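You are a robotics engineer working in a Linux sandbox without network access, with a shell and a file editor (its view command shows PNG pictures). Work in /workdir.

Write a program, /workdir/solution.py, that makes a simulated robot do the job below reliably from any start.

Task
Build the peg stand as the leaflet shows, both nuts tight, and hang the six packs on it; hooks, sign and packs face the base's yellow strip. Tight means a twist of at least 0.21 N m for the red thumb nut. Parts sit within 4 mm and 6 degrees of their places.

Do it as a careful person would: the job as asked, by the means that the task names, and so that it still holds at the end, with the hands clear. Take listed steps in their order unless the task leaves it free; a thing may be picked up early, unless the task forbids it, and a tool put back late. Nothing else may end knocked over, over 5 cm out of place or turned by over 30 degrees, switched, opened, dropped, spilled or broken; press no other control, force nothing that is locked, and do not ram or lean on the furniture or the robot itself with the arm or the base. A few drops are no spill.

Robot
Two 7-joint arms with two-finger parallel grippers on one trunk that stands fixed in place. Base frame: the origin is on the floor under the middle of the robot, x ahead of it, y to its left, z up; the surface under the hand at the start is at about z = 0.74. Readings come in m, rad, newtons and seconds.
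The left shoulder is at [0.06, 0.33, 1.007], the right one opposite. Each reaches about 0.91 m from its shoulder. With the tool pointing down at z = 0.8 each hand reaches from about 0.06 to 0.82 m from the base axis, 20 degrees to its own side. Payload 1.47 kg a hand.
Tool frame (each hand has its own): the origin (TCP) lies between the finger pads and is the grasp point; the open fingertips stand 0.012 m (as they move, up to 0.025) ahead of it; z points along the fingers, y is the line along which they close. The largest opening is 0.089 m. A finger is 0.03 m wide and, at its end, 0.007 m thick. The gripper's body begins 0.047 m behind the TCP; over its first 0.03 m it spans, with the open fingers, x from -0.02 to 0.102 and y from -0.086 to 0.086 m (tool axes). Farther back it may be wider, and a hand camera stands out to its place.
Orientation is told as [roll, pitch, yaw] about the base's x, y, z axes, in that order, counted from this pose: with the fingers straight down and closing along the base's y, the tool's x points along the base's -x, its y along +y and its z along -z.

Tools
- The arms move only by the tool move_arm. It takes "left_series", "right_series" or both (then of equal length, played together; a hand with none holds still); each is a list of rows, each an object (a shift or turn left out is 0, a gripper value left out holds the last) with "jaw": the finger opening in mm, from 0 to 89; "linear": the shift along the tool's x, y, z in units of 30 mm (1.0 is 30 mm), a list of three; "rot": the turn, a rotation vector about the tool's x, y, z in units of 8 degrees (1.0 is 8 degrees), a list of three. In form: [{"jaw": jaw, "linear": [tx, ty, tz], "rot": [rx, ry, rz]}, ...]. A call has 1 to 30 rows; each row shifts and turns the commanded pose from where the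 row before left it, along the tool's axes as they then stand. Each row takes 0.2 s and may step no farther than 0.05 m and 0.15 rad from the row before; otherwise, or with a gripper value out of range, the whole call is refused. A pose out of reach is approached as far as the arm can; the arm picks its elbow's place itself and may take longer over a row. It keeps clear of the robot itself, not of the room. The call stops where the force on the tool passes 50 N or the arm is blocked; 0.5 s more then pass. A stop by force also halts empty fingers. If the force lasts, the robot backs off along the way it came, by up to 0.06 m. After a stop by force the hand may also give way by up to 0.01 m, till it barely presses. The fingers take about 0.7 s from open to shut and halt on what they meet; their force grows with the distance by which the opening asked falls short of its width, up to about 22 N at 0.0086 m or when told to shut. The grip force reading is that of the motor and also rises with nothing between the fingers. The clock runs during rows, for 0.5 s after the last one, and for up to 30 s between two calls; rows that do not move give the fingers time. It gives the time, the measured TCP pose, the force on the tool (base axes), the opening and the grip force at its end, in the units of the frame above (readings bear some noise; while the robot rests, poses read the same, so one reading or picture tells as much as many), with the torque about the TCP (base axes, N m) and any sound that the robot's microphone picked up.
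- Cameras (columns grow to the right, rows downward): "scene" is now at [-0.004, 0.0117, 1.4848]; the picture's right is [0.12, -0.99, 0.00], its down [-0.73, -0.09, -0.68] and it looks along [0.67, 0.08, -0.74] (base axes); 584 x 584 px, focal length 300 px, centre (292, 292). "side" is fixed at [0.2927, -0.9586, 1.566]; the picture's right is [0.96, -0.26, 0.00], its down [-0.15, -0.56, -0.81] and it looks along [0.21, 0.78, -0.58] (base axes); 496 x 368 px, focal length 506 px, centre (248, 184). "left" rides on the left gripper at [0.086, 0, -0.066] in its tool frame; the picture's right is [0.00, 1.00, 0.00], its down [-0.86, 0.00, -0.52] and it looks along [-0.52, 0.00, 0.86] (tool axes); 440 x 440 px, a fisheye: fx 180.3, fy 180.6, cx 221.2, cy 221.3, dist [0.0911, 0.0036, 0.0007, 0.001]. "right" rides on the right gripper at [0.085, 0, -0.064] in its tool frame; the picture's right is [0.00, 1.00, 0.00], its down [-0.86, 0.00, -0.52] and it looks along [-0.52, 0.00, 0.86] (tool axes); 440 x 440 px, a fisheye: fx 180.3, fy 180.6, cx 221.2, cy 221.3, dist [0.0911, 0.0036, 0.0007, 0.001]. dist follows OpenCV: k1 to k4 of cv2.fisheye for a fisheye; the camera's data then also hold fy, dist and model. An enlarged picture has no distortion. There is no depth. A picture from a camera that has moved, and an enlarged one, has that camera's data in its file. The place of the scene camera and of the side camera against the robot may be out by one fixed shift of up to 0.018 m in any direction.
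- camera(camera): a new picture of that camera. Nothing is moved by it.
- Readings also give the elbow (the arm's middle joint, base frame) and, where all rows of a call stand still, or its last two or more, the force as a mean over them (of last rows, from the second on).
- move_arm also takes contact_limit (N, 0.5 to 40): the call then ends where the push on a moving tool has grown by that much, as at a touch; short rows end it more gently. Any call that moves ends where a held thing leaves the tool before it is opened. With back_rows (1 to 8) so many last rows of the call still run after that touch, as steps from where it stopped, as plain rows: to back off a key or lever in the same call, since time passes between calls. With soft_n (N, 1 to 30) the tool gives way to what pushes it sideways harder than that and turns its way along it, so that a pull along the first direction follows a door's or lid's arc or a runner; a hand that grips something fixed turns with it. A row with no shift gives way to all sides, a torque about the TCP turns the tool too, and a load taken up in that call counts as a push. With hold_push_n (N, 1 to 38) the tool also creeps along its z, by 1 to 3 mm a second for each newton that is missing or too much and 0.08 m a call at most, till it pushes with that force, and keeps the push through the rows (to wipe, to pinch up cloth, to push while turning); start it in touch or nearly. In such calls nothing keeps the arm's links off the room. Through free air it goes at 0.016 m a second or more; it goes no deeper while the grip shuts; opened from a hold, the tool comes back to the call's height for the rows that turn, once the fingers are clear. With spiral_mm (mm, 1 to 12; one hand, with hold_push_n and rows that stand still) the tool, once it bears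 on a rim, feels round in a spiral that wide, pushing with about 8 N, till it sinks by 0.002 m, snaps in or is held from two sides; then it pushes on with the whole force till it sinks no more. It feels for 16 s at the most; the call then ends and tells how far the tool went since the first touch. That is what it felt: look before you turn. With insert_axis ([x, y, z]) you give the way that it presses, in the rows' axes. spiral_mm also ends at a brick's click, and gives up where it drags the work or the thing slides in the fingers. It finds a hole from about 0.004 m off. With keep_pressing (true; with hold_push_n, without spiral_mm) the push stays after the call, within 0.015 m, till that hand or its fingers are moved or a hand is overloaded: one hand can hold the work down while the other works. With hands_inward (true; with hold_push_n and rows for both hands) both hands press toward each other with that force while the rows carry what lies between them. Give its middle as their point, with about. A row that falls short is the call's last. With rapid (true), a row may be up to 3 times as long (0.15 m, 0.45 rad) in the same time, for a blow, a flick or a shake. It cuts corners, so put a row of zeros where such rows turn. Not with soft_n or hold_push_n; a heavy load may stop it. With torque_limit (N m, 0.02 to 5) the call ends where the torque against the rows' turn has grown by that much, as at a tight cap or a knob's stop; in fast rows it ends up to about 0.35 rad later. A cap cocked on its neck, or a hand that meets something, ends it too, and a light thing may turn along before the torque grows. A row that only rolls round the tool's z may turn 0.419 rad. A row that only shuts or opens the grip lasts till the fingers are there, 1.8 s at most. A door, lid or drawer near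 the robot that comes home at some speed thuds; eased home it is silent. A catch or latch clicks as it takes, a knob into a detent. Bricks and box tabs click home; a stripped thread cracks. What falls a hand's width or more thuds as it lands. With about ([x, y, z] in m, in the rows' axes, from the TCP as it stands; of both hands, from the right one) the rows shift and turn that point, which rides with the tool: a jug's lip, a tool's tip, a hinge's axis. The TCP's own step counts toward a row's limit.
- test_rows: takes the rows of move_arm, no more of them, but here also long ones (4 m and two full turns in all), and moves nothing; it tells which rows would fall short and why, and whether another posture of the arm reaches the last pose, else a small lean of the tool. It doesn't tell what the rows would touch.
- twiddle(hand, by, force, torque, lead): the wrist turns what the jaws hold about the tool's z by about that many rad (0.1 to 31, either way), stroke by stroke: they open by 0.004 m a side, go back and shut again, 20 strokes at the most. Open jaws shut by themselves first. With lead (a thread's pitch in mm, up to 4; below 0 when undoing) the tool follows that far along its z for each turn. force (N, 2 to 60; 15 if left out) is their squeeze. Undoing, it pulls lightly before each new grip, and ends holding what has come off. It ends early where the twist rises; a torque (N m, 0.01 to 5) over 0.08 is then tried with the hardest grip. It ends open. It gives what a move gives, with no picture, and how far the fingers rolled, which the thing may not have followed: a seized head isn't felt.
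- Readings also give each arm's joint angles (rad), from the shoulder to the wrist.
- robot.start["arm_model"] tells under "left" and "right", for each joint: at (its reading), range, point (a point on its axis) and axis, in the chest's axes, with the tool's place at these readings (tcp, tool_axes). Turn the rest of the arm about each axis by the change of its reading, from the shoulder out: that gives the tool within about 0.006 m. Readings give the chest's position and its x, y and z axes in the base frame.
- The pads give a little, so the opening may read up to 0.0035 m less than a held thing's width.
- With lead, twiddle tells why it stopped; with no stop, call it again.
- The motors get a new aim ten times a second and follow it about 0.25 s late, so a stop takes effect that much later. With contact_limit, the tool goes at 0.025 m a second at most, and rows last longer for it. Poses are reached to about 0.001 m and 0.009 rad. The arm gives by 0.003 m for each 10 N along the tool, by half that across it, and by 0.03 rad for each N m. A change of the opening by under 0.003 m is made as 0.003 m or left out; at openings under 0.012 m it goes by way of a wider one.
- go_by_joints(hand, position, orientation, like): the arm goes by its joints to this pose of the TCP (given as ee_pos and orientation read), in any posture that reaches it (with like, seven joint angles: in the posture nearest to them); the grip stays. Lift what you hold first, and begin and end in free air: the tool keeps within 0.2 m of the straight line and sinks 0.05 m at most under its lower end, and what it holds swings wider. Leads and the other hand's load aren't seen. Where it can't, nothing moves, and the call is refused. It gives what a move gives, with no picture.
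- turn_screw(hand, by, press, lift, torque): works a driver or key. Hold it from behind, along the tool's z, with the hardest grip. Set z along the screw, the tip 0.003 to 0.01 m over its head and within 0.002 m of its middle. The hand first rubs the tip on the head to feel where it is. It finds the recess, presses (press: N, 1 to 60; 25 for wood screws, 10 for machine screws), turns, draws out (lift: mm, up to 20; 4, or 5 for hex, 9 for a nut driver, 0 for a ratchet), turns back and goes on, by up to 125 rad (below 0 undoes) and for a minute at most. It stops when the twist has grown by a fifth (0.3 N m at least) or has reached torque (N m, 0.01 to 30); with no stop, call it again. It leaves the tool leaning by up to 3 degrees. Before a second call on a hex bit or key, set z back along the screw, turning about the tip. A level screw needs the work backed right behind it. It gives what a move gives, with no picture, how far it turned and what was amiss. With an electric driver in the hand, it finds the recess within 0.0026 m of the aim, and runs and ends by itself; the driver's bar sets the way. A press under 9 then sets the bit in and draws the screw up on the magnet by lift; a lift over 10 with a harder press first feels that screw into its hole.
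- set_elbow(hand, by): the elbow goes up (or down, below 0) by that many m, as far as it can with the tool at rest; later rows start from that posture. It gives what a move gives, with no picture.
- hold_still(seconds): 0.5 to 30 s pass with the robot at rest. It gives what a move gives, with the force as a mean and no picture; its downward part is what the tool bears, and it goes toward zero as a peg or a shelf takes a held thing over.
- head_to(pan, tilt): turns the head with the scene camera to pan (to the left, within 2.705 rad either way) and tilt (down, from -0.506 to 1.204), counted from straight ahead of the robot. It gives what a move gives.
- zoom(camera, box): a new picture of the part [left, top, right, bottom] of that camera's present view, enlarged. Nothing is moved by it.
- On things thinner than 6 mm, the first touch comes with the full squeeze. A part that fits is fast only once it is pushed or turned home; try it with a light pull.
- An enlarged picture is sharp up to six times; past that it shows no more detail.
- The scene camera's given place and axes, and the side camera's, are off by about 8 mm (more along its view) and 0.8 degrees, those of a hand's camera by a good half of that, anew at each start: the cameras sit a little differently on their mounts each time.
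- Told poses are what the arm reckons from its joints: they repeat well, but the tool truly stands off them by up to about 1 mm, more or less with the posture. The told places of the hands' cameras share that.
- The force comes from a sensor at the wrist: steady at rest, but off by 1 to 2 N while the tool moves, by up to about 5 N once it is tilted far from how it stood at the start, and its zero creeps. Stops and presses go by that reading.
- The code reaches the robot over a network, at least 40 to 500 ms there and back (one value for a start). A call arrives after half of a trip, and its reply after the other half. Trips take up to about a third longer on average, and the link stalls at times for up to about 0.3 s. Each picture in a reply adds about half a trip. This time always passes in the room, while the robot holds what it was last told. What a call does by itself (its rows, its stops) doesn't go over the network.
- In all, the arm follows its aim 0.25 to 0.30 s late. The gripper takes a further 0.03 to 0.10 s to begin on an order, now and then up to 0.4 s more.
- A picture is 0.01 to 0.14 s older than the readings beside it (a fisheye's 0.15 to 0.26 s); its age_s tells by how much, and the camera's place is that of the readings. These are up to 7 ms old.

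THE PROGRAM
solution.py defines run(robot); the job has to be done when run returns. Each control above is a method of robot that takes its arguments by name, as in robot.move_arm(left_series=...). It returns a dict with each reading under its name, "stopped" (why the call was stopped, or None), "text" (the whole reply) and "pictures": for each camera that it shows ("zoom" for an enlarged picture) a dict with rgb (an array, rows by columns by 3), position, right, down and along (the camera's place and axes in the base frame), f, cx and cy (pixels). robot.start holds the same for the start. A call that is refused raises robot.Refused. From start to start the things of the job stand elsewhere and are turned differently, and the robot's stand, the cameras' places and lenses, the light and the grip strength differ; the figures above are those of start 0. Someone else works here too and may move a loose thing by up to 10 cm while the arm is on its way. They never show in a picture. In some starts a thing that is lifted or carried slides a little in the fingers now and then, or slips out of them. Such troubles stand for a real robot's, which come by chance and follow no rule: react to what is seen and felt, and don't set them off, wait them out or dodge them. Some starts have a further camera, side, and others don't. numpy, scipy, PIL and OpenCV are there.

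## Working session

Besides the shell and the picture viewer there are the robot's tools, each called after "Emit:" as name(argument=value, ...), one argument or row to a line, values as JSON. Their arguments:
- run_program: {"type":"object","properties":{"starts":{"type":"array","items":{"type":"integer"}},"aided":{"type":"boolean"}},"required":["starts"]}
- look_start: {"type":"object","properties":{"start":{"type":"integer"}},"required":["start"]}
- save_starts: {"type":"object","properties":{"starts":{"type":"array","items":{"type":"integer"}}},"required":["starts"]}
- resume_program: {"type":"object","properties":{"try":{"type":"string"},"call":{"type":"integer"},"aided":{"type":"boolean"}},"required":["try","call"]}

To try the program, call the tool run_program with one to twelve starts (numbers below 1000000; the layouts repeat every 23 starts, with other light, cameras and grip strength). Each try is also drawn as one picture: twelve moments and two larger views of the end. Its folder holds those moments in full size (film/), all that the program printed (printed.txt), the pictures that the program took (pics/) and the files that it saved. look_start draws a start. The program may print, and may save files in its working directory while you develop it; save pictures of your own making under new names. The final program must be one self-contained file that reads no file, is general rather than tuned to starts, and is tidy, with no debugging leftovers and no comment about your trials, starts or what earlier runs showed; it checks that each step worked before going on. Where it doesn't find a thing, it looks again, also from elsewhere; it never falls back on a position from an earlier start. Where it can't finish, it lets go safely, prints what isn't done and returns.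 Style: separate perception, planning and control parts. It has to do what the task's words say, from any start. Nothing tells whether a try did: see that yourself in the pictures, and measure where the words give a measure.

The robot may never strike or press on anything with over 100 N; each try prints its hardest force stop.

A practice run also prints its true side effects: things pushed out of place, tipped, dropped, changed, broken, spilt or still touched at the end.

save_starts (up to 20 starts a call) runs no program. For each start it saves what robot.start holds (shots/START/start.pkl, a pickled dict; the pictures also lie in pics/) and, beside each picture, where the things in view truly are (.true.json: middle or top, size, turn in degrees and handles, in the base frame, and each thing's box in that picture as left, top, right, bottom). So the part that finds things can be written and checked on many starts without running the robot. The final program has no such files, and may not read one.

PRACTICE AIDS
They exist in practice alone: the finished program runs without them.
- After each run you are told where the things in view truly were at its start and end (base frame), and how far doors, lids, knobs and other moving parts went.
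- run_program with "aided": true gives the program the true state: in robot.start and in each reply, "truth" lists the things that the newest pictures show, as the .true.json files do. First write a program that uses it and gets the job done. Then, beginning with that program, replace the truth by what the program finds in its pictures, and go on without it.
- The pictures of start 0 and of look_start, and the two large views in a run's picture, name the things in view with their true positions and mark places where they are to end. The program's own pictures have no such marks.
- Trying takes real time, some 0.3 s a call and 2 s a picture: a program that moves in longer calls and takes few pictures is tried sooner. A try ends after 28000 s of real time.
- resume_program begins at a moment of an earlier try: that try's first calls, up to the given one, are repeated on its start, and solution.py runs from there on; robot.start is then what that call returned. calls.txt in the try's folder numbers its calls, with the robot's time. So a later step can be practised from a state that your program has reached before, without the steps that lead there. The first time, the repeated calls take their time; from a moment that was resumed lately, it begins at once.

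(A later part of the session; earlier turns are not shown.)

```bash
cd /workdir && cat src/f_planning.py
```

```text
# ---------------------------------------------------------------------------
# Planning: reach and routes
# ---------------------------------------------------------------------------

WRIST_BACK, WRIST_OFFSET, ARM_LENGTH = 0.247, 0.076, 0.649
TWIST_RANGE = (-15 * DEG, 375 * DEG)
LEAST_REACH, CRUISE_CLEARANCE, HAND_PAD = 0.010, 0.028, 2.0


def wrist_from_shoulder(arm, tools):
    return tools[..., :3, 3] - WRIST_BACK * tools[..., :3, 2] - arm.shoulder


def reach_margin(arm, tools):
    """How far each tool pose lies inside the arm's range."""
    wrist = wrist_from_shoulder(arm, tools)
    along = (wrist * tools[..., :3, 2]).sum(-1)
    across = np.sqrt(np.maximum((wrist ** 2).sum(-1) - along ** 2, 0))
    return np.minimum(ARM_LENGTH - np.hypot(across - WRIST_OFFSET, along), wrist[..., 0] - 0.13)


def bearing(arm, tools):
    wrist = wrist_from_shoulder(arm, tools)
    return np.arctan2(wrist[..., 1], wrist[..., 0])


def stance_of(tool):
    """A tool pose as six numbers: its position, the swing of the fingers from straight down, and its yaw."""
    axis = np.cross(-EZ, tool[:3, 2])
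    swing = axis / np.sinc(math.acos(np.clip(-tool[2, 2], -1, 1)) / math.pi)
    return np.r_[tool[:3, 3], swing[:2], yaw_of(turn(-swing) @ tool[:3, :3] @ FINGERS_DOWN)]


def tools_of(stances):
    stances = np.reshape(stances, (-1, 6))
    tools = np.tile(np.eye(4), (len(stances), 1, 1))
    tools[:, :3, 3] = stances[:, :3]
    tools[:, :3, :3] = turn(stances[:, 3:] * (1, 1, 0)) @ turn(stances[:, 3:] * (0, 0, 1)) @ FINGERS_DOWN
    return tools


def present_stance(arm):
    """The arm's stance, with the yaw wound as far as the wrist's last joint is."""
    stance = stance_of(arm.pose)
    expected = bearing(arm, arm.pose) + arm.sign * (arm.last_joint + 195 * DEG)
    stance[5] = expected + wrap(stance[5] - expected)
    return stance


def within_reach(arm, stance, margin):
    """The stance drawn toward the shoulder until it has this margin."""
    stance = np.array(stance)
    for _ in range(4):
        short = max(0.0, margin - reach_margin(arm, tools_of(stance))[0])
        stance[:2] -= short * unit(stance[:2] - (0.35, 0.7 * arm.shoulder[1]))
    return stance


def outlines(arm, start, end):
    """Rough ways from one stance to another, as lists of stances."""
    yield [start, end]
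    lowest, rng = max(start[2], end[2]), np.random.default_rng(1)
    for height in lowest + np.array([0.0, 0.025, 0.055, 0.09, 0.13, 0.18, 0.24]):
        up, down = (within_reach(arm, np.r_[s[:2], height, s[3:]], 0.015) for s in (start, end))
        yield [start, up, down, end]
        for _ in range(10):
            middle = np.r_[rng.uniform((0.3, -0.2), (0.62, 0.2)) + (0, 0.4 * arm.shoulder[1]), height, 0, 0, 0]
            turn_from, turn_to = (within_reach(arm, np.r_[middle[:3], s[3:]], 0.02) for s in (start, end))
            yield [start, up, turn_from, turn_to, down, end]
            yield [start, up, (turn_from + turn_to) / 2, down, end]


def stance_lengths(stances):
    steps = np.diff(stances, axis=0)
    return np.hypot(np.linalg.norm(steps[:, :3], axis=1), 0.16 * np.linalg.norm(steps[:, 3:], axis=1))


def routes(arm, target, obstacles):
    """Ways for the tool to a pose that keep it and its load clear of the obstacles, the best first."""
    start, end = present_stance(arm), stance_of(target)
    boxes = hand_shape(round(arm.width), HAND_PAD).solids

    def clearance(tools):
        room = separation(tools, boxes, obstacles, CRUISE_CLEARANCE)
        if arm.held:
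            room = np.minimum(room, separation(tools @ arm.offset, arm.held.shape.solids, obstacles, CRUISE_CLEARANCE))
        return room

    ends, queue = clearance(np.array([arm.pose, target])), []
    for winding in range(-2, 3):
        wound = end + (0, 0, 0, 0, 0, 2 * math.pi * winding)
        twist = arm.sign * (wound[5] - bearing(arm, target))
        if TWIST_RANGE[0] < twist < TWIST_RANGE[1]:
            strain = 0.5 * max(0.0, abs(twist - math.pi) - 160 * DEG)
            queue += [(stance_lengths(way).sum() + strain, False, way) for way in outlines(arm, start, wound)]
    while queue:
        queue.sort(key=lambda entry: -entry[0])
        cost, checked, way = queue.pop()
        if checked:
            yield way
            continue
        stances = np.vstack([start] + [np.linspace(a, b, 2 + int(length / 0.012))[1:]
                                       for a, b, length in zip(way, way[1:], stance_lengths(way)) if length > MM])
        tools, gone = tools_of(stances), np.r_[0, np.cumsum(stance_lengths(stances))]
        margin = reach_margin(arm, tools)
        if margin.min() < min(LEAST_REACH, margin[0], margin[-1]) - 2 * MM:
            continue
        room, from_ends = clearance(tools), np.array([gone, gone[-1] - gone])
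        if np.all(room >= np.minimum((ends[:, None] - 1.5 * MM + 0.1 * from_ends).min(0), 0.008)):
            wanted = np.minimum((ends[:, None] + 0.6 * from_ends).min(0), CRUISE_CLEARANCE)
            queue.append((cost + 6 * np.maximum(wanted - room, 0).sum(), True, [*tools_of(stances), target]))


def parking(arm):
    """A pose beside the work area, with the wrist wound as it is, but away from its stops."""
    place = flat(0.34, arm.sign * 0.53, 1.07) @ frame(axes=FINGERS_DOWN)
    twist = arm.sign * (present_stance(arm)[5] - bearing(arm, arm.pose))
    return frame(place[:3, 3], tool_axes(bearing(arm, place) + arm.sign * np.clip(twist, 40 * DEG, 300 * DEG)))


def vantage(arm, point, yaw, height, obstacles):
    """A pose from which the hand's camera looks down at a point, facing along the yaw, or as near as it gets."""
    back = 0.6 * (height + 0.065) - 0.086
    stance = np.r_[point[:2] - back * np.array([math.cos(yaw), math.sin(yaw)]), point[2] + height, 0, 0, yaw]
    stance[0] = max(stance[0], 0.3)
    for _ in range(20):
        tool = tools_of(within_reach(arm, stance, 0.03))[0]
        if Body(hand_shape(89, HAND_PAD), tool).clearance(obstacles, 0.05) > 0.04:
            break
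        stance[:3] += (-0.01, 0, 0.012)
    return tool


# ---------------------------------------------------------------------------
# Planning: grips, relays and the place of the base
# ---------------------------------------------------------------------------

HOP_COST, STEEPEST = 2.5, 62 * DEG
LIFT = [mm(z=35)]
Hop = collections.namedtuple('Hop', 'arm grip part source target final')


def way_out(shape, poses, tools, grip):
    """The shift that takes the open fingers off a thing and clear of it."""
    across, along = tools[..., :3, 1], tools[..., :3, 2]
    away = EZ - across[..., 2:] * across - along
    away /= np.linalg.norm(away, axis=-1, keepdims=True) + 1e-9
    tips = tools[..., :3, 3] + fingertip(grip.width) * MM * along
    lowest = (tips * away).sum(-1) - 15 * MM * np.abs((tools[..., :3, 0] * away).sum(-1))
    corners = shape.corners() @ poses[..., :3, :3].swapaxes(-1, -2) + poses[..., None, :3, 3]
    return away * ((corners * away[..., None, :]).sum(-1).max(-1) - lowest + 12 * MM)[..., None]


def reach_cost(arm, tools):
    """The cost of working through the tool poses (..., step, 4, 4) with an arm; endless out of reach."""
    margin = reach_margin(arm, tools).min(-1)
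    first = tools[..., 0, :, :]
    twist = arm.sign * (np.arctan2(-first[..., 0, 1], first[..., 1, 1]) - bearing(arm, first))
    cost = (1.5 * np.clip(1 - margin / 0.04, 0, 1) + 0.5 * np.clip(1 - np.abs(wrap(twist)) / (45 * DEG), 0, 1)
            + 3 * np.maximum(-arm.sign * first[..., 1, 3] - 0.08, 0))
    return np.where(margin > LEAST_REACH, cost, np.inf)


def grip_options(shape, poses, entry, obstacles, arms=()):
    """Each grip's cost at each pose, whatever the arm, and the tool poses that it passes through there.

    `entry` is the thing's way in, as shifts in its own axes, or None for straight up and down.
    """
    poses = np.reshape(poses, (-1, 4, 4))
    ways = [raised(poses, 0.035)] if entry is None else [poses @ step for step in entry[:2]]
    costs = np.full((len(poses), len(shape.grips)), np.inf)
    tools = np.zeros((*costs.shape, 3 + len(ways), 4, 4))
    for g, grip in enumerate(shape.grips):
        at = poses @ grip.pose
        out = way_out(shape, poses, at, grip)
        tools[:, g] = np.stack([at, moved(at, out / 2), moved(at, out)] + [way @ grip.pose for way in ways], 1)
        costs[:, g] = grip.cost + 0.7 * (np.arccos(np.clip(-at[:, 2, 2], -1, 1)) / (45 * DEG)) ** 2
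    costs[-tools[:, :, 0, 2, 2] < math.cos(STEEPEST)] = np.inf
    if arms:
        costs[np.all([np.isinf(reach_cost(arm, tools)) for arm in arms], 0)] = np.inf
    for width, opening in {(grip.width, grip.opening) for grip in shape.grips}:
        alike = np.array([(grip.width, grip.opening) == (width, opening) for grip in shape.grips])
        tightest = np.full(costs.shape, 4 * MM)
        for step, jaw in [(0, width), (0, opening), (1, opening), (2, opening)] + [(3 + k, width) for k in range(len(ways))]:
            open_ = np.isfinite(costs) & alike & (tightest > 0.3 * MM)
            room = separation(tools[open_][:, step], hand_shape(jaw, HAND_PAD).solids, obstacles, 4 * MM)
            tightest[open_] = np.minimum(tightest[open_], room)
        costs += np.where(tightest > 0.3 * MM, 1 - tightest / (4 * MM), np.inf)
    return costs, tools


def grip_costs(arms, shape, poses, entry, obstacles):
    """The cost of each grip with each arm at each pose, as (pose, arm, grip)."""
    costs, tools = grip_options(shape, poses, entry, obstacles, arms)
    return np.stack([costs + reach_cost(arm, tools) for arm in arms], 1)


def slot_bias(slot):
    """Rules out the grips with which a slot cannot be filled: a nut is turned from above, a pack led from the front."""
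    fits = {'nut': lambda grip: grip.cost == 0, 'pack': lambda grip: grip.pose[1, 0] < 0}.get(slot.shape.kind)
    return np.array([0.0 if fits is None or fits(grip) else np.inf for grip in slot.shape.grips])


def goal_poses(slot, goal):
    return slot.shape.twins(goal)


def resting_places(world, part, obstacles, wishes, step=0.03):
    """Poses in which a part can be set down on the table with room round it, near the wished points."""
    shape, poses = part.shape, []
    places = grid((world.front + 0.02, 0.8), (-0.45, 0.5), step)
    bounds = np.array([[shape.solids[:, 0].min(0), shape.solids[:, 1].max(0)]])
    for rest in shape.rests:
        repeats = shape.folds if abs(rest[2, 2]) > 0.99 else 1
        for yaw in np.arange(math.ceil(12 / repeats)) * 30 * DEG:
            turned = spin(EZ, yaw) @ rest
            laid = moved(np.tile(turned, (len(places), 1, 1)), places)
            rim = places[:, 0] + apply(turned, shape.corners())[:, 0].min() - world.front
            room = np.minimum(separation(laid, bounds, obstacles, 0.05), 2 * rim - 0.01)
            best = {np.argmax(6 * room - np.linalg.norm(places[:, :2] - wish[:2], axis=1)) for wish in wishes}
            poses += [laid[k] for k in best if room[k] > 0.008]
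    return poses


def plan_transfer(world, arms, part, slot, relays):
    """The cheapest way to bring a part to its slot, if need be by setting it down and gripping it anew.

    Gives the whole cost and the first hop.
    """
    shape, others = part.shape, world.others(part)
    obstacles = others + [TABLE]
    sources, goals = shape.twins(part.pose), goal_poses(slot, world.goal(slot))
    take = grip_costs(arms, shape, sources, None, obstacles)
    give = grip_costs(arms, shape, goals, slot.entry, obstacles) + slot_bias(slot)
    targets, finals = goals, len(goals)
    if relays:
        wishes = [np.array([0.42, 0.0]), (part.position + goals[0, :3, 3]) / 2]
        spots = np.array([shape.twins(pose) for pose in resting_places(world, part, others, wishes)])
        drops = np.array([0, 3, 6] if shape.kind == 'nut' else [0]) * MM
        laid = np.array([raised(spots, drop) for drop in drops]).reshape(len(drops), -1, shape.folds, 4, 4)
        costs = grip_costs(arms, shape, laid, None, obstacles).reshape(*laid.shape[:3], *give.shape[1:])
        take_up, set_down = costs[0].min(1), costs + 150 * drops[:, None, None, None, None] + RELAY_RISK[shape.kind]
        onward = np.full(laid.shape[1], np.inf)
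        for _ in range(3):
            best = np.minimum(give.min(0), (set_down.min((0, 2)) + onward[:, None, None]).min(0, initial=np.inf))
            onward = (take_up + best).min((1, 2)) + HOP_COST
        give = np.concatenate([give, (set_down + onward[:, None, None, None]).reshape(-1, *give.shape[1:])])
        targets = np.concatenate([goals, laid.reshape(-1, 4, 4)])
    total = take.min(0) + give.min(0)
    a, g = np.unravel_index(total.argmin(), total.shape)
    target = give[:, a, g].argmin()
    return total[a, g], Hop(arms[a], shape.grips[g], part, sources[take[:, a, g].argmin()], targets[target], target < finals)


RELAY_RISK = {'post': 3.0, 'bar': 0.5, 'sign': 0.5, 'hook': 2.0, 'nut': 0.0, 'pack': 0.5}


def plan_step(world, arms, slot):
    """The next hop toward filling a slot, or None if no loose part can be brought there."""
    plans = [plan_transfer(world, arms, part, slot, False) for part in world.loose(slot.shape)]
    if min((cost for cost, _ in plans), default=np.inf) > 2 * HOP_COST:
        plans += [plan_transfer(world, arms, part, slot, True) for part in world.loose(slot.shape)]
    cost, hop = min(plans, key=lambda plan: plan[0], default=(np.inf, None))
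    return hop if np.isfinite(cost) else None


def plan_clearing(world, arms, part, keep_out):
    """A hop that takes a part out of the way of some bodies, or None."""
    shape, others = part.shape, world.others(part)
    spots = resting_places(world, part, others + keep_out, [part.position, np.array([0.3, 0.0])], 0.012)
    spots = [pose for pose in spots if pose[2, 2] > 0.99]
    if not spots:
        return None
    sources, targets = shape.twins(part.pose), np.concatenate([shape.twins(pose) for pose in spots])
    take = grip_costs(arms, shape, sources, None, others + [TABLE])
    give = grip_costs(arms, shape, targets, None, others + keep_out + [TABLE])
    give += np.array([0.2 * gap(pose, part.pose)[1] for pose in targets])[:, None, None]
    total = take.min(0) + give.min(0)
    a, g = np.unravel_index(total.argmin(), total.shape)
    hop = Hop(arms[a], shape.grips[g], part, sources[take[:, a, g].argmin()], targets[give[:, a, g].argmin()], False)
    return hop if np.isfinite(total[a, g]) else None


def build_costs(world, arms, shifts):
    """What it would cost to do all steps with the base moved by each of the shifts."""
    base, total = world.one('base'), np.zeros(len(shifts))
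    stand, supply = [base, TABLE], {}
    for slot in STEPS[1:]:
        shape, goal = slot.shape, base.pose @ slot.pose
        if shape not in supply:
            supply[shape] = [grip_costs(arms, shape, shape.twins(part.pose), None, world.others(part) + [TABLE]).min(0)
                             for part in world.loose(shape)]
        costs, tools = grip_options(shape, goal_poses(slot, goal)[::max(1, shape.folds // 4)], slot.entry, stand)
        costs += slot_bias(slot)
        usable = np.nonzero(np.isfinite(costs))
        tools = shifts[:, None, None] @ tools[usable]
        give = np.stack([costs[usable] + reach_cost(arm, tools) for arm in arms], 1)
        cost = give.min((1, 2), initial=np.inf) + HOP_COST + RELAY_RISK[shape.kind]
        for take in sorted(supply[shape], key=lambda costs: -costs.min())[:1]:
            if np.isfinite(take.min()):
                cost = np.minimum(cost, (give + take[:, usable[1]] - take.min()).min((1, 2), initial=np.inf))
        total += np.minimum(cost, 100)
        stand.append(Body(shape, goal))
    return total


Drag = collections.namedtuple('Drag', 'target grips sweep blockers')


def plan_drag(world, arms):
    """Where to pull the base with both hands so that all steps are in easy reach; None if it may stay."""
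    base = world.one('base')
    steps = np.array(list(itertools.product(np.arange(-0.24, 0.001, 0.015), np.arange(-0.09, 0.1, 0.03),
                                            np.arange(-45, 46, 15) * DEG)))
    targets = np.array([flat(*(base.position + (x, y, 0)), yaw_of(base.pose) + yaw) for x, y, yaw in steps])
    sweeps = np.array([[blend(base.pose, target, share) for share in (0.2, 0.4, 0.6, 0.8, 1)] for target in targets])

    def swept_room(bodies):
        return separation(sweeps, base.shape.solids, bodies, 0.02).reshape(len(targets), -1).min(1)

    fixtures = [body for body in world.bodies if body.kind in FIXTURES]
    movable = world.others(base, *fixtures)
    free = swept_room(fixtures) > min(0.012, base.clearance(fixtures) - MM)
    free &= np.array([apply(target, base.shape.corners())[:, 0].min() > world.front + 0.015 for target in targets])
    blocked = np.array([swept_room([body]) < min(0.015, base.clearance([body]) - MM) for body in movable])
    effort = 2.5 + 8 * np.hypot(steps[:, 0], steps[:, 1]) + 1.5 * np.abs(steps[:, 2]) + 3.0 * blocked.sum(0)
    choices = np.flatnonzero(free)
    costs = build_costs(world, arms, np.concatenate([targets[choices] @ inverse(base.pose), [UP]]))
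    obstacles = world.others(base) + [TABLE]
    start = grip_costs(arms, base.shape, base.pose, None, obstacles)[0]
    for k in np.argsort(costs[:-1] + effort[choices])[:40]:
        choice = choices[k]
        if costs[k] + effort[choice] >= costs[-1]:
            break
        blockers = [body for body, row in zip(movable, blocked) if row[choice]]
        sweep = [base.at(pose) for pose in sweeps[choice]]
        holds = start + grip_costs(arms, base.shape, targets[choice], None, world.others(base, *blockers) + [TABLE])[0]
        pairs = [(holds[0, i] + holds[1, j], i, j) for i, j in itertools.product(*map(np.flatnonzero, np.isfinite(holds)))
                 if hands_apart(arms, [base.shape.grips[i], base.shape.grips[j]], (base.pose, targets[choice]))]
        if pairs and (not blockers or any(plan_clearing(world, arms, body, sweep) for body in blockers)):
            return Drag(targets[choice], [base.shape.grips[i] for i in min(pairs)[1:]], sweep, blockers)
    return None


def hands_apart(arms, grips, poses):
    """Whether two hands on the base keep clear of each other, with the arms uncrossed."""
    shape = hand_shape(grips[0].opening, 8.0)
    for pose in poses:
        left, right = (pose @ grip.pose for grip in grips)
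        if left[1, 3] < right[1, 3] - 0.06 or Body(shape, left).clearance([Body(shape, right)]) < 0.02:
            return False
    return True
```

```bash
cd /workdir && cat src/h_job.py dev/spy.py dev/replay.py dev/env.py dev/fake.py dev/t3.py dev/x_prep.py
```

```text
# ---------------------------------------------------------------------------
# Control: handling of the parts
# ---------------------------------------------------------------------------

HEAD_TILT = 0.88
NUT_TORQUE, THREAD_PITCH, THREAD_LENGTH = 0.3, 1.0, 6 * MM


class Handler:
    """Carries out the planned moves and checks each of them."""

    def __init__(self, rig, world, observer):
        self.rig, self.world, self.observer = rig, world, observer

    def obstacles(self, arm):
        return self.world.others(arm.held) + [TABLE] + [other.hand for other in self.rig.arms if other is not arm]

    def travel(self, arm, target):
        """Takes the tool through free air to a pose."""
        if np.all(np.array(gap(arm.pose, target)) < (MM, DEG)):
            return
        for way in itertools.islice(routes(arm, target, self.obstacles(arm)), 12):
            if arm.can_follow(way):
                stop = arm.move(*way[1:], step=CARRY_STEP if arm.held else FREE_STEP)
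                self.check(arm, stop)
                if np.any(np.array(gap(arm.pose, target)) > (0.01, 4 * DEG)):
                    raise Mishap(f'the {arm.name} hand fell short')
                return
        raise Mishap(f'there is no way for the {arm.name} hand')

    def check(self, arm, stop):
        """Raises a mishap if a move ended early or the held thing no longer sits as it was gripped."""
        if arm.held and not arm.grips_well():
            raise Mishap(f'the {arm.held.kind} slipped')
        if stop:
            raise Mishap(f'the {arm.name} hand was stopped')

    def park(self):
        for arm in sorted(self.rig.arms, key=lambda arm: -arm.pose[2, 3]):
            self.travel(arm, parking(arm))

    def reach_for(self, arm, part, grip, source):
        """Brings the open fingers round a thing, after a look at it from close by."""
        arm.set_jaw(grip.opening)
        tool = source @ grip.pose
        out = way_out(part.shape, source, tool, grip)
        self.travel(arm, moved(tool, out))
        before = self.observer.inspect(arm, part)
        return before

    def pick(self, hop):
        """Looks at a part from close by, grips it and lifts it clear."""
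        arm, grip, part = hop.arm, hop.grip, hop.part
        arm.set_jaw(grip.opening)
        tool = hop.source @ grip.pose
        self.travel(arm, moved(tool, way_out(part.shape, hop.source, tool, grip)))
        self.observer.inspect(arm, part)
        source = nearest_twin(part.shape, part.pose, hop.source)
        tool = source @ grip.pose
        others = self.world.others(part) + [TABLE]
        if gap(source, hop.source)[1] > 10 * DEG or Body(hand_shape(grip.opening), tool).clearance(others) < -0.5 * MM:
            return False
        self.travel(arm, moved(tool, way_out(part.shape, source, tool, grip)))
        self.check(arm, arm.move(tool, contact_limit=6) or arm.settle(tool, contact_limit=6))
        arm.set_jaw(grip.squeeze)
        arm.take(part, grip)
        if not arm.grips_well():
            arm.let_go()
            raise Mishap(f'the fingers did not close on the {part.kind} as they should')
        self.check(arm, arm.move(raised(arm.pose, 0.035), step=0.009))
        return True

    def withdraw(self, arm):
        """Opens the fingers and takes them off the thing."""
        part, grip = arm.held, arm.grip
        arm.let_go()
        self.check(arm, arm.move(moved(arm.pose, way_out(part.shape, part.pose, arm.pose, grip)), step=0.01))

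    def tool_for(self, arm, pose):
        return pose @ inverse(arm.offset)

    def set_down(self, arm, target):
        """Sets the held thing down on the table."""
        self.travel(arm, self.tool_for(arm, raised(target, 0.035)))
        arm.move(self.tool_for(arm, target), contact_limit=3)
        self.withdraw(arm)

    def mount(self, arm, slot, target):
        """Brings the held part into its slot and checks that it sits there."""
        part = arm.held
        twin = inverse(self.world.goal(slot)) @ target
        self.travel(arm, self.tool_for(arm, raised(target @ slot.entry[0], 0.012 * (part.kind != 'pack'))))
        if part.kind == 'pack':
            self.hang(arm, slot)
        else:
            self.insert(arm, slot, twin)
        if part.kind == 'nut':
            self.tighten(arm, slot)
        self.withdraw(arm)
        if not self.observer.confirm(arm, part, slot):
            raise Mishap(f'the {slot.name} does not sit in its place')
        part.slot = slot

    def insert(self, arm, slot, twin):
        """Lowers the held part into or onto its seat, feeling for it where it does not go in."""
        kind = arm.held.kind
        for _ in range(3):
            self.check(arm, arm.move(self.tool_for(arm, self.world.goal(slot) @ slot.entry[0] @ twin), contact_limit=4))
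            goal = self.observer.align(arm, slot) @ twin
            seated = raised(goal, THREAD_LENGTH if kind == 'nut' else 0.0)
            self.check(arm, arm.settle(self.tool_for(arm, raised(goal, slot.mouth + 3 * MM)), contact_limit=4))
            arm.move(self.tool_for(arm, raised(seated, -2 * MM)), contact_limit=3 if kind in ('bar', 'sign') else 4)
            self.check(arm, '')
            if arm.held.position[2] > seated[2, 3] + 2.5 * MM:
                arm.feel_in(10, 4)
                self.check(arm, '')
            if arm.held.position[2] < seated[2, 3] + 2.5 * MM:
                return
            self.check(arm, arm.move(raised(arm.pose, 0.012)))
        raise Mishap(f'the {slot.name} does not go in')

    def tighten(self, arm, slot):
        """Spins the held nut down its stud until the twist is reached."""
        nut = arm.held
        for _ in range(6):
            stop = self.rig.call('twiddle', hand=arm.name, by=25, lead=THREAD_PITCH, torque=NUT_TORQUE, force=15)
            if stop:
                break
        if 'rose to the torque' not in stop or nut.position[2] > self.world.goal(slot)[2, 3] + 2.5 * MM:
            arm.let_go()
            raise Mishap(f'the {slot.name} did not run down tight')

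    def hang(self, arm, slot):
        """Threads the held pack onto its hook."""
        goal = self.observer.align(arm, slot)
        way = [self.tool_for(arm, goal @ step) for step in slot.entry[1:]]
        self.check(arm, arm.move(way[0], step=0.008) or arm.settle(way[0]))
        self.check(arm, arm.move(*way[1:], contact_limit=3.5) or arm.settle(way[-1], contact_limit=3.5))
        arm.move(self.tool_for(arm, goal), contact_limit=2)

    def drag_base(self, drag):
        """Pulls the base over the table by its two sockets."""
        base, arms = self.world.one('base'), self.rig.arms
        for arm, grip in zip(arms, drag.grips):
            arm.set_jaw(grip.opening)
            tool = base.pose @ grip.pose
            self.travel(arm, moved(tool, way_out(base.shape, base.pose, tool, grip)))
            self.observer.inspect(arm, base)
        for arm, grip in zip(arms, drag.grips):
            self.check(arm, arm.move(base.pose @ grip.pose, contact_limit=6))
        self.rig.play({arm: [{'jaw': 0.0}] for arm in arms})
        distance, angle = gap(base.pose, drag.target)
        shares = np.linspace(0, 1, 2 + int((distance + 0.15 * angle) / 0.006))
        holds = [inverse(base.pose) @ arm.pose for arm in arms]
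        if all(abs(arm.width - grip.width) < 1.5 for arm, grip in zip(arms, drag.grips)):
            ways = [[blend(base.pose, drag.target, share) @ hold for share in shares] for hold in holds]
            self.rig.play({arm: [row_between(a, b) for a, b in zip(way, way[1:])] for arm, way in zip(arms, ways)})
        self.rig.play({arm: [{'jaw': grip.opening}] for arm, grip in zip(arms, drag.grips)})
        self.rig.play({arm: [row_between(arm.pose, raised(arm.pose, 0.01))] * 6 for arm in arms})
        self.world.put_base(drag.target)

    def make_safe(self):
        """Frees the hands after a mishap and lifts them clear."""
        for arm in self.rig.arms:
            if arm.held and arm.grips_anything():
                floor = self.world.on_floor([arm.held.middle])[0, 2]
                arm.move(raised(arm.pose, floor - arm.held.corners[:, 2].min() - 2 * MM), contact_limit=3)
            if arm.held:
                self.world.forget(arm.held)
                arm.let_go()
            for _ in range(5):
                if arm.hand.clearance(self.world.bodies + [TABLE]) < 0.012 or arm.pose[2, 3] < 0.84:
                    arm.move(tools_of(within_reach(arm, stance_of(raised(arm.pose, 0.03)), 0.005))[0], contact_limit=10)


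def nearest_twin(shape, pose, like):
    """The pose in which the shape looks the same and that is turned most like the given one."""
    if shape.folds > 4:
        between = pose[:3, :3].T @ like[:3, :3]
        pose = pose @ spin(EZ, math.atan2(between[1, 0] - between[0, 1], between[0, 0] + between[1, 1]))
        if lean_of(pose) < 8 * DEG:
            return flat(*pose[:3, 3], yaw_of(pose))
    return min(shape.twins(pose), key=lambda twin: gap(twin, like)[1])


def row_between(a, b):
    twist = twist_between(a, b)
    return {'linear': (twist[:3] / ROW_SHIFT).tolist(), 'rot': (twist[3:] / ROW_TURN).tolist()}


# ---------------------------------------------------------------------------
# The job
# ---------------------------------------------------------------------------

TRIES_PER_STEP = 10


class Job:
    def __init__(self, robot):
        self.rig, self.world = Rig(robot), World()
        self.observer = Observer(self.rig, self.world)
        self.handler = Handler(self.rig, self.world, self.observer)

    def undone(self):
        return [slot for slot in STEPS[1:] if not self.world.mounted(slot)]

    def prepare(self):
        """Clears the view, finds the things and calibrates the cameras on the base."""
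        self.rig.call('head_to', pan=0.0, tilt=HEAD_TILT)
        self.handler.park()
        table_view, hand_views = self.observer.first_survey(), []
        base = self.world.one('base')
        if base is None:
            raise Mishap('the base is not to be seen')
        for arm in self.rig.arms:
            for yaw in np.array([15, 110, 250]) * DEG:
                self.handler.travel(arm, vantage(arm, base.position, arm.sign * yaw, 0.2, self.world.bodies))
                hand_views.append(self.observer.hand_view(arm, base.corners, 0.05))
            self.handler.park()
        if not self.observer.calibrate(table_view, [view for view in hand_views if view]):
            raise Mishap('the cameras do not agree on the base')

    def shift(self, hop, slot=None):
        if self.handler.pick(hop):
            if hop.final:
                self.handler.mount(hop.arm, slot, hop.target)
            else:
                self.handler.set_down(hop.arm, hop.target)

    def advance(self, slot):
        """Does the next thing toward filling a slot."""
        arms = self.rig.arms
        drag = plan_drag(self.world, arms) if slot is STEPS[1] else None
        if drag and drag.blockers:
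            self.shift(next(filter(None, (plan_clearing(self.world, arms, body, drag.sweep) for body in drag.blockers))))
        elif drag:
            self.handler.drag_base(drag)
        else:
            hop = plan_step(self.world, arms, slot)
            if hop is None:
                raise Mishap(f'no part for the {slot.name} is found within reach')
            self.shift(hop, slot)

    def run(self):
        self.prepare()
        tries = collections.Counter()
        while self.undone() and tries[self.undone()[0]] < TRIES_PER_STEP:
            slot = self.undone()[0]
            tries[slot] += 1
            try:
                self.advance(slot)
            except Mishap as mishap:
                print(f'{slot.name}: {mishap}')
                self.handler.make_safe()
            self.handler.park()
            self.observer.survey()


def run(robot):
    job = Job(robot)
    try:
        job.run()
    except (Mishap, robot.Refused) as reason:
        print(f'Stopped: {reason}')
        job.handler.make_safe()
    undone = job.undone()
    print('Not done: ' + ', '.join(slot.name for slot in undone) if undone else 'The peg stand is built and stocked.')


# ===== dev only =====
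import sys, pickle, time, traceback
np.set_printoptions(precision=1, suppress=True, linewidth=200)
_NAME = {'peg stand base': 'base', 'cross bar': 'bar', 'header sign': 'sign', 'red thumb nut': 'nut', 'white post': 'post', 'peg hook': 'hook'}
def _key(shape): return shape.colour if shape.kind == 'pack' else shape.kind
def _show(p): return '%s y%.0f l%.0f' % ((p[:3, 3] * 1000).round(1), yaw_of(p) / DEG, lean_of(p) / DEG)
def _tool(p): s = stance_of(p); return '%s y%.0f t%.0f' % ((p[:3, 3] * 1000).round(1), s[5] / DEG, np.hypot(s[3], s[4]) / DEG)
def _pack(p): return {**p, 'rgb': (cv2.imencode('.png', p['rgb'])[1])}
def snapshot(job):
    w = job.world
    return dict(bodies=[(_key(b.shape), b.pose.copy(), STEPS.index(b.slot) if b.slot else None) for b in w.bodies], front=w.front,
                cams={n: (c.mount, c.grey) for n, c in job.observer.cameras.items()},
                readings={k: v for k, v in job.rig.readings.items() if k not in ('pictures', 'text', 'truth')},
                held={a.name: (w.bodies.index(a.held), [g is a.grip for g in a.held.shape.grips].index(True), a.offset) for a in job.rig.arms if a.held in w.bodies})
def restore(job, s):
    w = job.world; w.bodies = []; w.front = s['front']
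    for k, p, i in s['bodies']:
        b = Body(SHAPES.get(k) or PACKS[k], p); b.slot = STEPS[i] if i else None; w.bodies.append(b)
    for n, (m, g) in s['cams'].items(): job.observer.cameras[n].mount, job.observer.cameras[n].grey = m, g
    for a in job.rig.arms:
        a.held = None
        if a.name in s['held']:
            i, g, o = s['held'][a.name]; a.held = w.bodies[i]; a.grip = a.held.shape.grips[g]; a.offset = o
class Spy:
    def __init__(s, robot):
        s.r, s.start, s.Refused, s.n, s.pics, s.truth, s.job, s.clock = robot, robot.start, robot.Refused, 0, [], [], None, 0
    def __getattr__(s, name):
        def call(**kw):
            s.n += 1; r = getattr(s.r, name)(**kw); s.clock = r.get('clock', s.clock)
            if name in ('zoom', 'camera'):
                s.pics.append(_pack(list(r['pictures'].values())[-1])); t = r.get('truth') or []
                if isinstance(t, dict): t = t.get('things', [])
                s.truth = list(t) + [u for u in s.truth if all(u['name'] != v['name'] or np.linalg.norm(np.subtract(u['centre'], v['centre'])) > .01 for v in t)]
            elif name == 'test_rows':
                if any('fall short' in k for k in r): print('   #%d test_rows:' % s.n, r['text'][:230].replace('\n', ' '))
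            else:
                for h in ('left', 'right'):
                    if h + '_series' in kw or kw.get('hand') == h:
                        P = frame(r[h + '_ee_pos'], Rotation.from_euler('xyz', r[h + '_orientation']).as_matrix() @ FINGERS_DOWN); rows = kw.get(h + '_series', [])
                        o = ' '.join('%s=%s' % (k[:5], v) for k, v in kw.items() if not k.endswith(('series', 'axis', 'hand')))
                        ex = ' '.join('%s=%s' % (k[-12:], v) for k, v in r.items() if 'rolled' in k or 'since' in k)
                        print('   #%d %.0fs %s %s%s %s %s F%s w%.1f j7=%.1f %s %s' % (s.n, s.clock, h[0].upper(), len(rows) or name, ' jaw%.0f' % rows[0]['jaw'] if rows and 'jaw' in rows[0] else '', o, _tool(P), np.array(r[h + '_wrist_force']), r[h + '_grip_width'] * 1000, r[h + '_joint angles'][6], (r['stopped'] or '').split(';')[0].replace('stopped in ', '').replace('the force on the tool changed by as much as was asked', 'TOUCH').replace(' (%s hand)' % h, '')[:90], ex))
            return r
        return call
    def err(s, b):
        ts = [t for t in s.truth if _NAME.get(t['name'], t['name'].split()[0]) == _key(b.shape)]
        if not ts: return ''
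        t = min(ts, key=lambda t: np.linalg.norm(b.middle - t['centre'])); f = b.shape.folds
        return '%s e%s a%.0f t%.0f/%s' % (_key(b.shape), (b.middle - t['centre']) * 1000, wrap((yaw_of(b.pose) - t['yaw'] * DEG) * f) / f / DEG, lean_of(b.pose) / DEG, t['tilt'])
def spied(robot):
    sys.stdout = open('log.txt', 'w', buffering=1); spy = Spy(robot); job = spy.job = Job(spy)
    pickle.dump({**{k: v for k, v in robot.start.items() if k != 'pictures'}, 'pictures': {k: _pack(p) for k, p in robot.start.get('pictures', {}).items()}}, open('start.pkl', 'wb'))
    def describe(a):
        if isinstance(a, Arm): return ('arm', a.name)
        if isinstance(a, Slot): return ('slot', STEPS.index(a))
        if isinstance(a, Body): return ('body', job.world.bodies.index(a)) if a in job.world.bodies else None
        if isinstance(a, View): return ('view', a.camera.name, _pack(a.picture), [(b.shape.solids, b.pose) for b in a.screens])
        if isinstance(a, list): return ('list', [describe(x) for x in a])
        return ('raw', a)
    init = View.__init__
    def keep(v, c, p, sc=()): init(v, c, p, sc); v.picture = p
    View.__init__ = keep
    def watch(name):
        f = getattr(job.observer, name)
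        def g(*args):
            rec = dict(method=name, args=[describe(a) for a in args], before=snapshot(job)); n = spy.n; spy.pics = []; spy.truth = spy.truth if name == 'calibrate' else []; t0 = time.process_time(); out = 'MISHAP'
            rec['overview'] = _pack(job.observer.overview.picture) if job.observer.overview else None
            try: out = f(*args); return out
            finally:
                rec.update(pics=spy.pics, truth=spy.truth, after=snapshot(job)); pickle.dump(rec, open('o%04d_%s.pkl' % (n, name), 'wb'))
                bs = [a for a in args if isinstance(a, Body)] + [a.held for a in args if isinstance(a, Arm) and a.held] + [job.world.mounted(h) for a in args if isinstance(a, Slot) and name == 'align' for h in a.hosts]
                lack = [_key(sh) for sh in [*SHAPES.values(), *PACKS.values()] if job.world.lacks(sh) > 0]
                if name in ('survey', 'calibrate'): bs = [b for b in job.world.bodies if spy.err(b) and not b.slot and min(np.linalg.norm(b.middle - t['centre']) for t in spy.truth) > .005]
                print(' o%04d %s %.1fs %s %s %s' % (n, name, time.process_time() - t0, '' if isinstance(out, (np.ndarray, View)) or out is None else out, 'lack %s' % lack if lack else '', '; '.join(spy.err(b) or _key(b.shape) + _show(b.pose) for b in bs if b)))
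        setattr(job.observer, name, g)
    for name in ('first_survey', 'calibrate', 'survey', 'search', 'inspect', 'align', 'confirm', 'recheck', 'verify'):
        if hasattr(job.observer, name): watch(name)
    pick, advance = job.handler.pick, job.advance
    def pick2(hop): print(' HOP', hop.arm.name, _key(hop.part.shape), _show(hop.source), '->', _show(hop.target), 'final' if hop.final else 'relay', 'grip', _tool(hop.grip.pose)); return pick(hop)
    def advance2(slot): print('== %s  #%d %.0fs cpu %.0fs' % (slot.name, spy.n, spy.clock, time.process_time())); pickle.dump(snapshot(job), open('s%04d.pkl' % spy.n, 'wb')); return advance(slot)
    job.handler.pick, job.advance = pick2, advance2
    return spy, job
_run, _Job = run, Job
def run(robot):
    global Job
    t0 = time.time(); spy, job = spied(robot); Job = lambda robot: job
    try: experiment(spy, job) if 'experiment' in globals() else _run(spy)
    except Exception: print(traceback.format_exc()); print('CRASH', traceback.format_exc()[-300:], file=sys.__stdout__)
    finally: Job = _Job
    print('END #%d %.0fs cpu %.0fs real %.0fs' % (spy.n, spy.clock, time.process_time(), time.time() - t0))
exec(open('/workdir/dev/env.py').read())
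exec(open('/workdir/dev/spy.py').read().split('_run, _Job')[0])
def _un(p): return {**p,'rgb':cv2.imdecode(p['rgb'],1)}
class Replay:
    def __init__(s,start,pics): s.start,s.pics=start,list(pics)
    def zoom(s,**k): return {'pictures':{'zoom':_un(s.pics.pop(0))}}
    def camera(s,camera): return {'pictures':{camera:_un(s.pics.pop(0))}}
def rundir(n): return _g.glob('/workdir/runs/%03d_*'%int(n))[0]
def load(run,n,state='before'):
    d=rundir(run); f=_g.glob(d+'/o%04d_*.pkl'%n)[0] if isinstance(n,int) else sorted(_g.glob(d+'/o*_%s.pkl'%n))[0]
    rec=pickle.load(open(f,'rb')); st=pickle.load(open(d+'/start.pkl','rb')); st['pictures']={k:_un(p) for k,p in st['pictures'].items()}
    job=Job(Replay(st,rec['pics'])); job.rig.readings.update(rec[state]['readings']); restore(job,rec[state])
    if rec['overview']: job.observer.overview=View(job.observer.cameras['scene'],_un(rec['overview']))
    def un(a):
        if a[0]=='arm': return job.rig.arms[a[1]=='right']
        if a[0]=='slot': return STEPS[a[1]]
        if a[0]=='body': return job.world.bodies[a[1]]
        if a[0]=='list': return [un(x) for x in a[1]]
        if a[0]=='view':
            sc=[]
            for so,p in a[3]: sh=Shape('limb'); sh.solids=so; sc.append(Body(sh,p))
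            return View(job.observer.cameras[a[1]],_un(a[2]),sc)
        return a[1]
    job.views=[]
    for m in ('hand_view','scene_view','table_view'):
        def w(*a,f=getattr(job.observer,m),**k):
            v=f(*a,**k); job.views+=[v] if v else []; return v
        setattr(job.observer,m,w)
    job.args=[un(a) for a in rec['args']] if state=='before' else []; job.rec=rec; job.spy=Spy.__new__(Spy); job.spy.truth=rec['truth']
    job.redo=lambda: getattr(job.observer,rec['method'])(*job.args)
    return job
def state(run,n):
    d=rundir(run); s=pickle.load(open(d+'/s%04d.pkl'%n,'rb')); st=pickle.load(open(d+'/start.pkl','rb')); st['pictures']={k:_un(p) for k,p in st['pictures'].items()}
    job=Job(Replay(st,[])); job.rig.readings.update(s['readings']); restore(job,s); return job
if __name__=='__main__' and sys.argv[0].endswith('replay.py'):
    ims=[]
    for n in sys.argv[2:]:
        job=load(sys.argv[1],int(n))
        try: print(job.rec['method'], type(job.redo()))
        except Mishap as m: print('mishap',m)
        ims+=[draw(v,job.world.bodies,1.4 if v.size[0]<500 else 1.06) for v in job.views]
    mont('/tmp/a.png',ims,3 if ims[0].shape[1]<700 else 1)
import sys; sys.path.insert(0,'/workdir')
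import glob as _g, json, pickle, time
for _f in sorted(_g.glob('/workdir/src/*.py')): exec(compile(open(_f).read(),_f,'exec'))
from mont import mont
np.set_printoptions(precision=3, suppress=True, linewidth=200)
def show(p): return '%s rv %s' % ((p[:3, 3] * 1000).round(1), (rotvec(p) / DEG).round(1))
def truth(s):
    T={}
    for f in _g.glob(f'/workdir/shots/{s}/pics/*.true.json'):
        for t in json.load(open(f))['things']: T[(t['name'],tuple(t['centre']))]=t
    return list(T.values())
def draw(v, bodies, k=2):
    im = cv2.resize(np.ascontiguousarray(v.rgb[..., ::-1]), None, fx=k, fy=k, interpolation=cv2.INTER_CUBIC)
    for b in bodies:
        for p in Outline(b, v, [c for c in bodies if c is not b]).pixels:
            cv2.circle(im, tuple(int(round(((c + .5) * k - .5) * 16)) for c in p), 8, (255, 0, 255), -1, cv2.LINE_AA, 4)
    return im
exec(open('/workdir/dev/env.py').read())
NAME={'peg stand base':'base','cross bar':'bar','header sign':'sign','red thumb nut':'nut','white post':'post','peg hook':'hook'}
class FakeArm:
    def __init__(s,name,sign): s.name,s.sign,s.shoulder,s.held,s.width=name,sign,np.array([.06,.33*sign,1.007]),None,40; s.pose=frame((.34,.53*sign,1.07),tool_axes(sign*2.)); s.last_joint=-1.9
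ARMS=[FakeArm('left',1),FakeArm('right',-1)]
def truth_world(s):
    w=World(); T=truth(s)
    for s2 in (s+23,s+46):
        if _g.glob(f'/workdir/shots/{s2}'):
            T+=[t for t in truth(s2) if all(np.linalg.norm(np.array(t['centre'])-u['centre'])>.012 or t['name']!=u['name'] for u in T)]
    for t in T:
        k=NAME.get(t['name'],t['name'].split()[0]); sh=SHAPES.get(k) or PACKS.get(k)
        if not sh: continue
        R=spin(EZ,t['yaw']*DEG)
        if k=='nut' and t['tilt']>5: R=R@spin(EY,t['tilt']*DEG)
        p=moved(R,np.array(t['centre'])-apply(R,sh.middle))
        if k in('base','bar','sign'): p[2,3]=TABLE_Z
        w.bodies.append(Body(sh,p))
    return w
exec(open('/workdir/dev/replay.py').read())
exec(open('/workdir/dev/fake.py').read().split('\n',1)[1])
def jobs(args):
    for d in sorted(_g.glob('/workdir/runs/*')):
        s=int(d.split('start')[1])
        if _g.glob(d+'/o*_calibrate.pkl') and (not args or str(s) in args):
            global rundir
            rundir=lambda n,d=d:d
            yield s,load(0,'calibrate')
if sys.argv[0].endswith('t3.py'):
  ims=[]
  for s,job in jobs(sys.argv[1:]):
    t0=time.time(); ok=job.redo(); T=truth(s%23); job.spy.truth=T; w=job.world
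    bad=[]; worst=0
    for b in w.bodies:
        if b.kind in FIXTURES: continue
        ts=[t for t in T if NAME.get(t['name'],t['name'].split()[0])==_key(b.shape)]; t=min(ts,key=lambda t:np.linalg.norm(b.middle-t['centre'])); e=np.linalg.norm(b.middle-t['centre'])*1000
        a=abs(wrap((yaw_of(b.pose)-t['yaw']*DEG)*b.shape.folds)/b.shape.folds/DEG) if b.kind!='nut' else abs(lean_of(b.pose)/DEG-t['tilt'])/3
        if e>4 or a>5: bad.append(job.spy.err(b))
        else: worst=max(worst,e)
    print(s,s%23,ok,'%.0fs'%(time.time()-t0),'front %.3f'%w.front,'worst %.1f'%worst,[_key(sh) for sh in [*SHAPES.values(),*PACKS.values()] if w.lacks(sh)>0],'; '.join(bad),flush=True)
    pickle.dump(snapshot(job),open('/tmp/world%d.pkl'%(s%23),'wb'))
    v=job.args[0]; im=draw(v,w.bodies,1); p=v.project([(w.front,-.3,TABLE_Z),(w.front,.3,TABLE_Z)]).astype(int); cv2.line(im,tuple(p[0].tolist()),tuple(p[1].tolist()),(0,255,255)); ims.append(im[:,100:1050])
  mont('/tmp/a.png',ims[:6],2)
Observer.calibrate = lambda *a: True
def experiment(spy, job):
    job.prepare()
```

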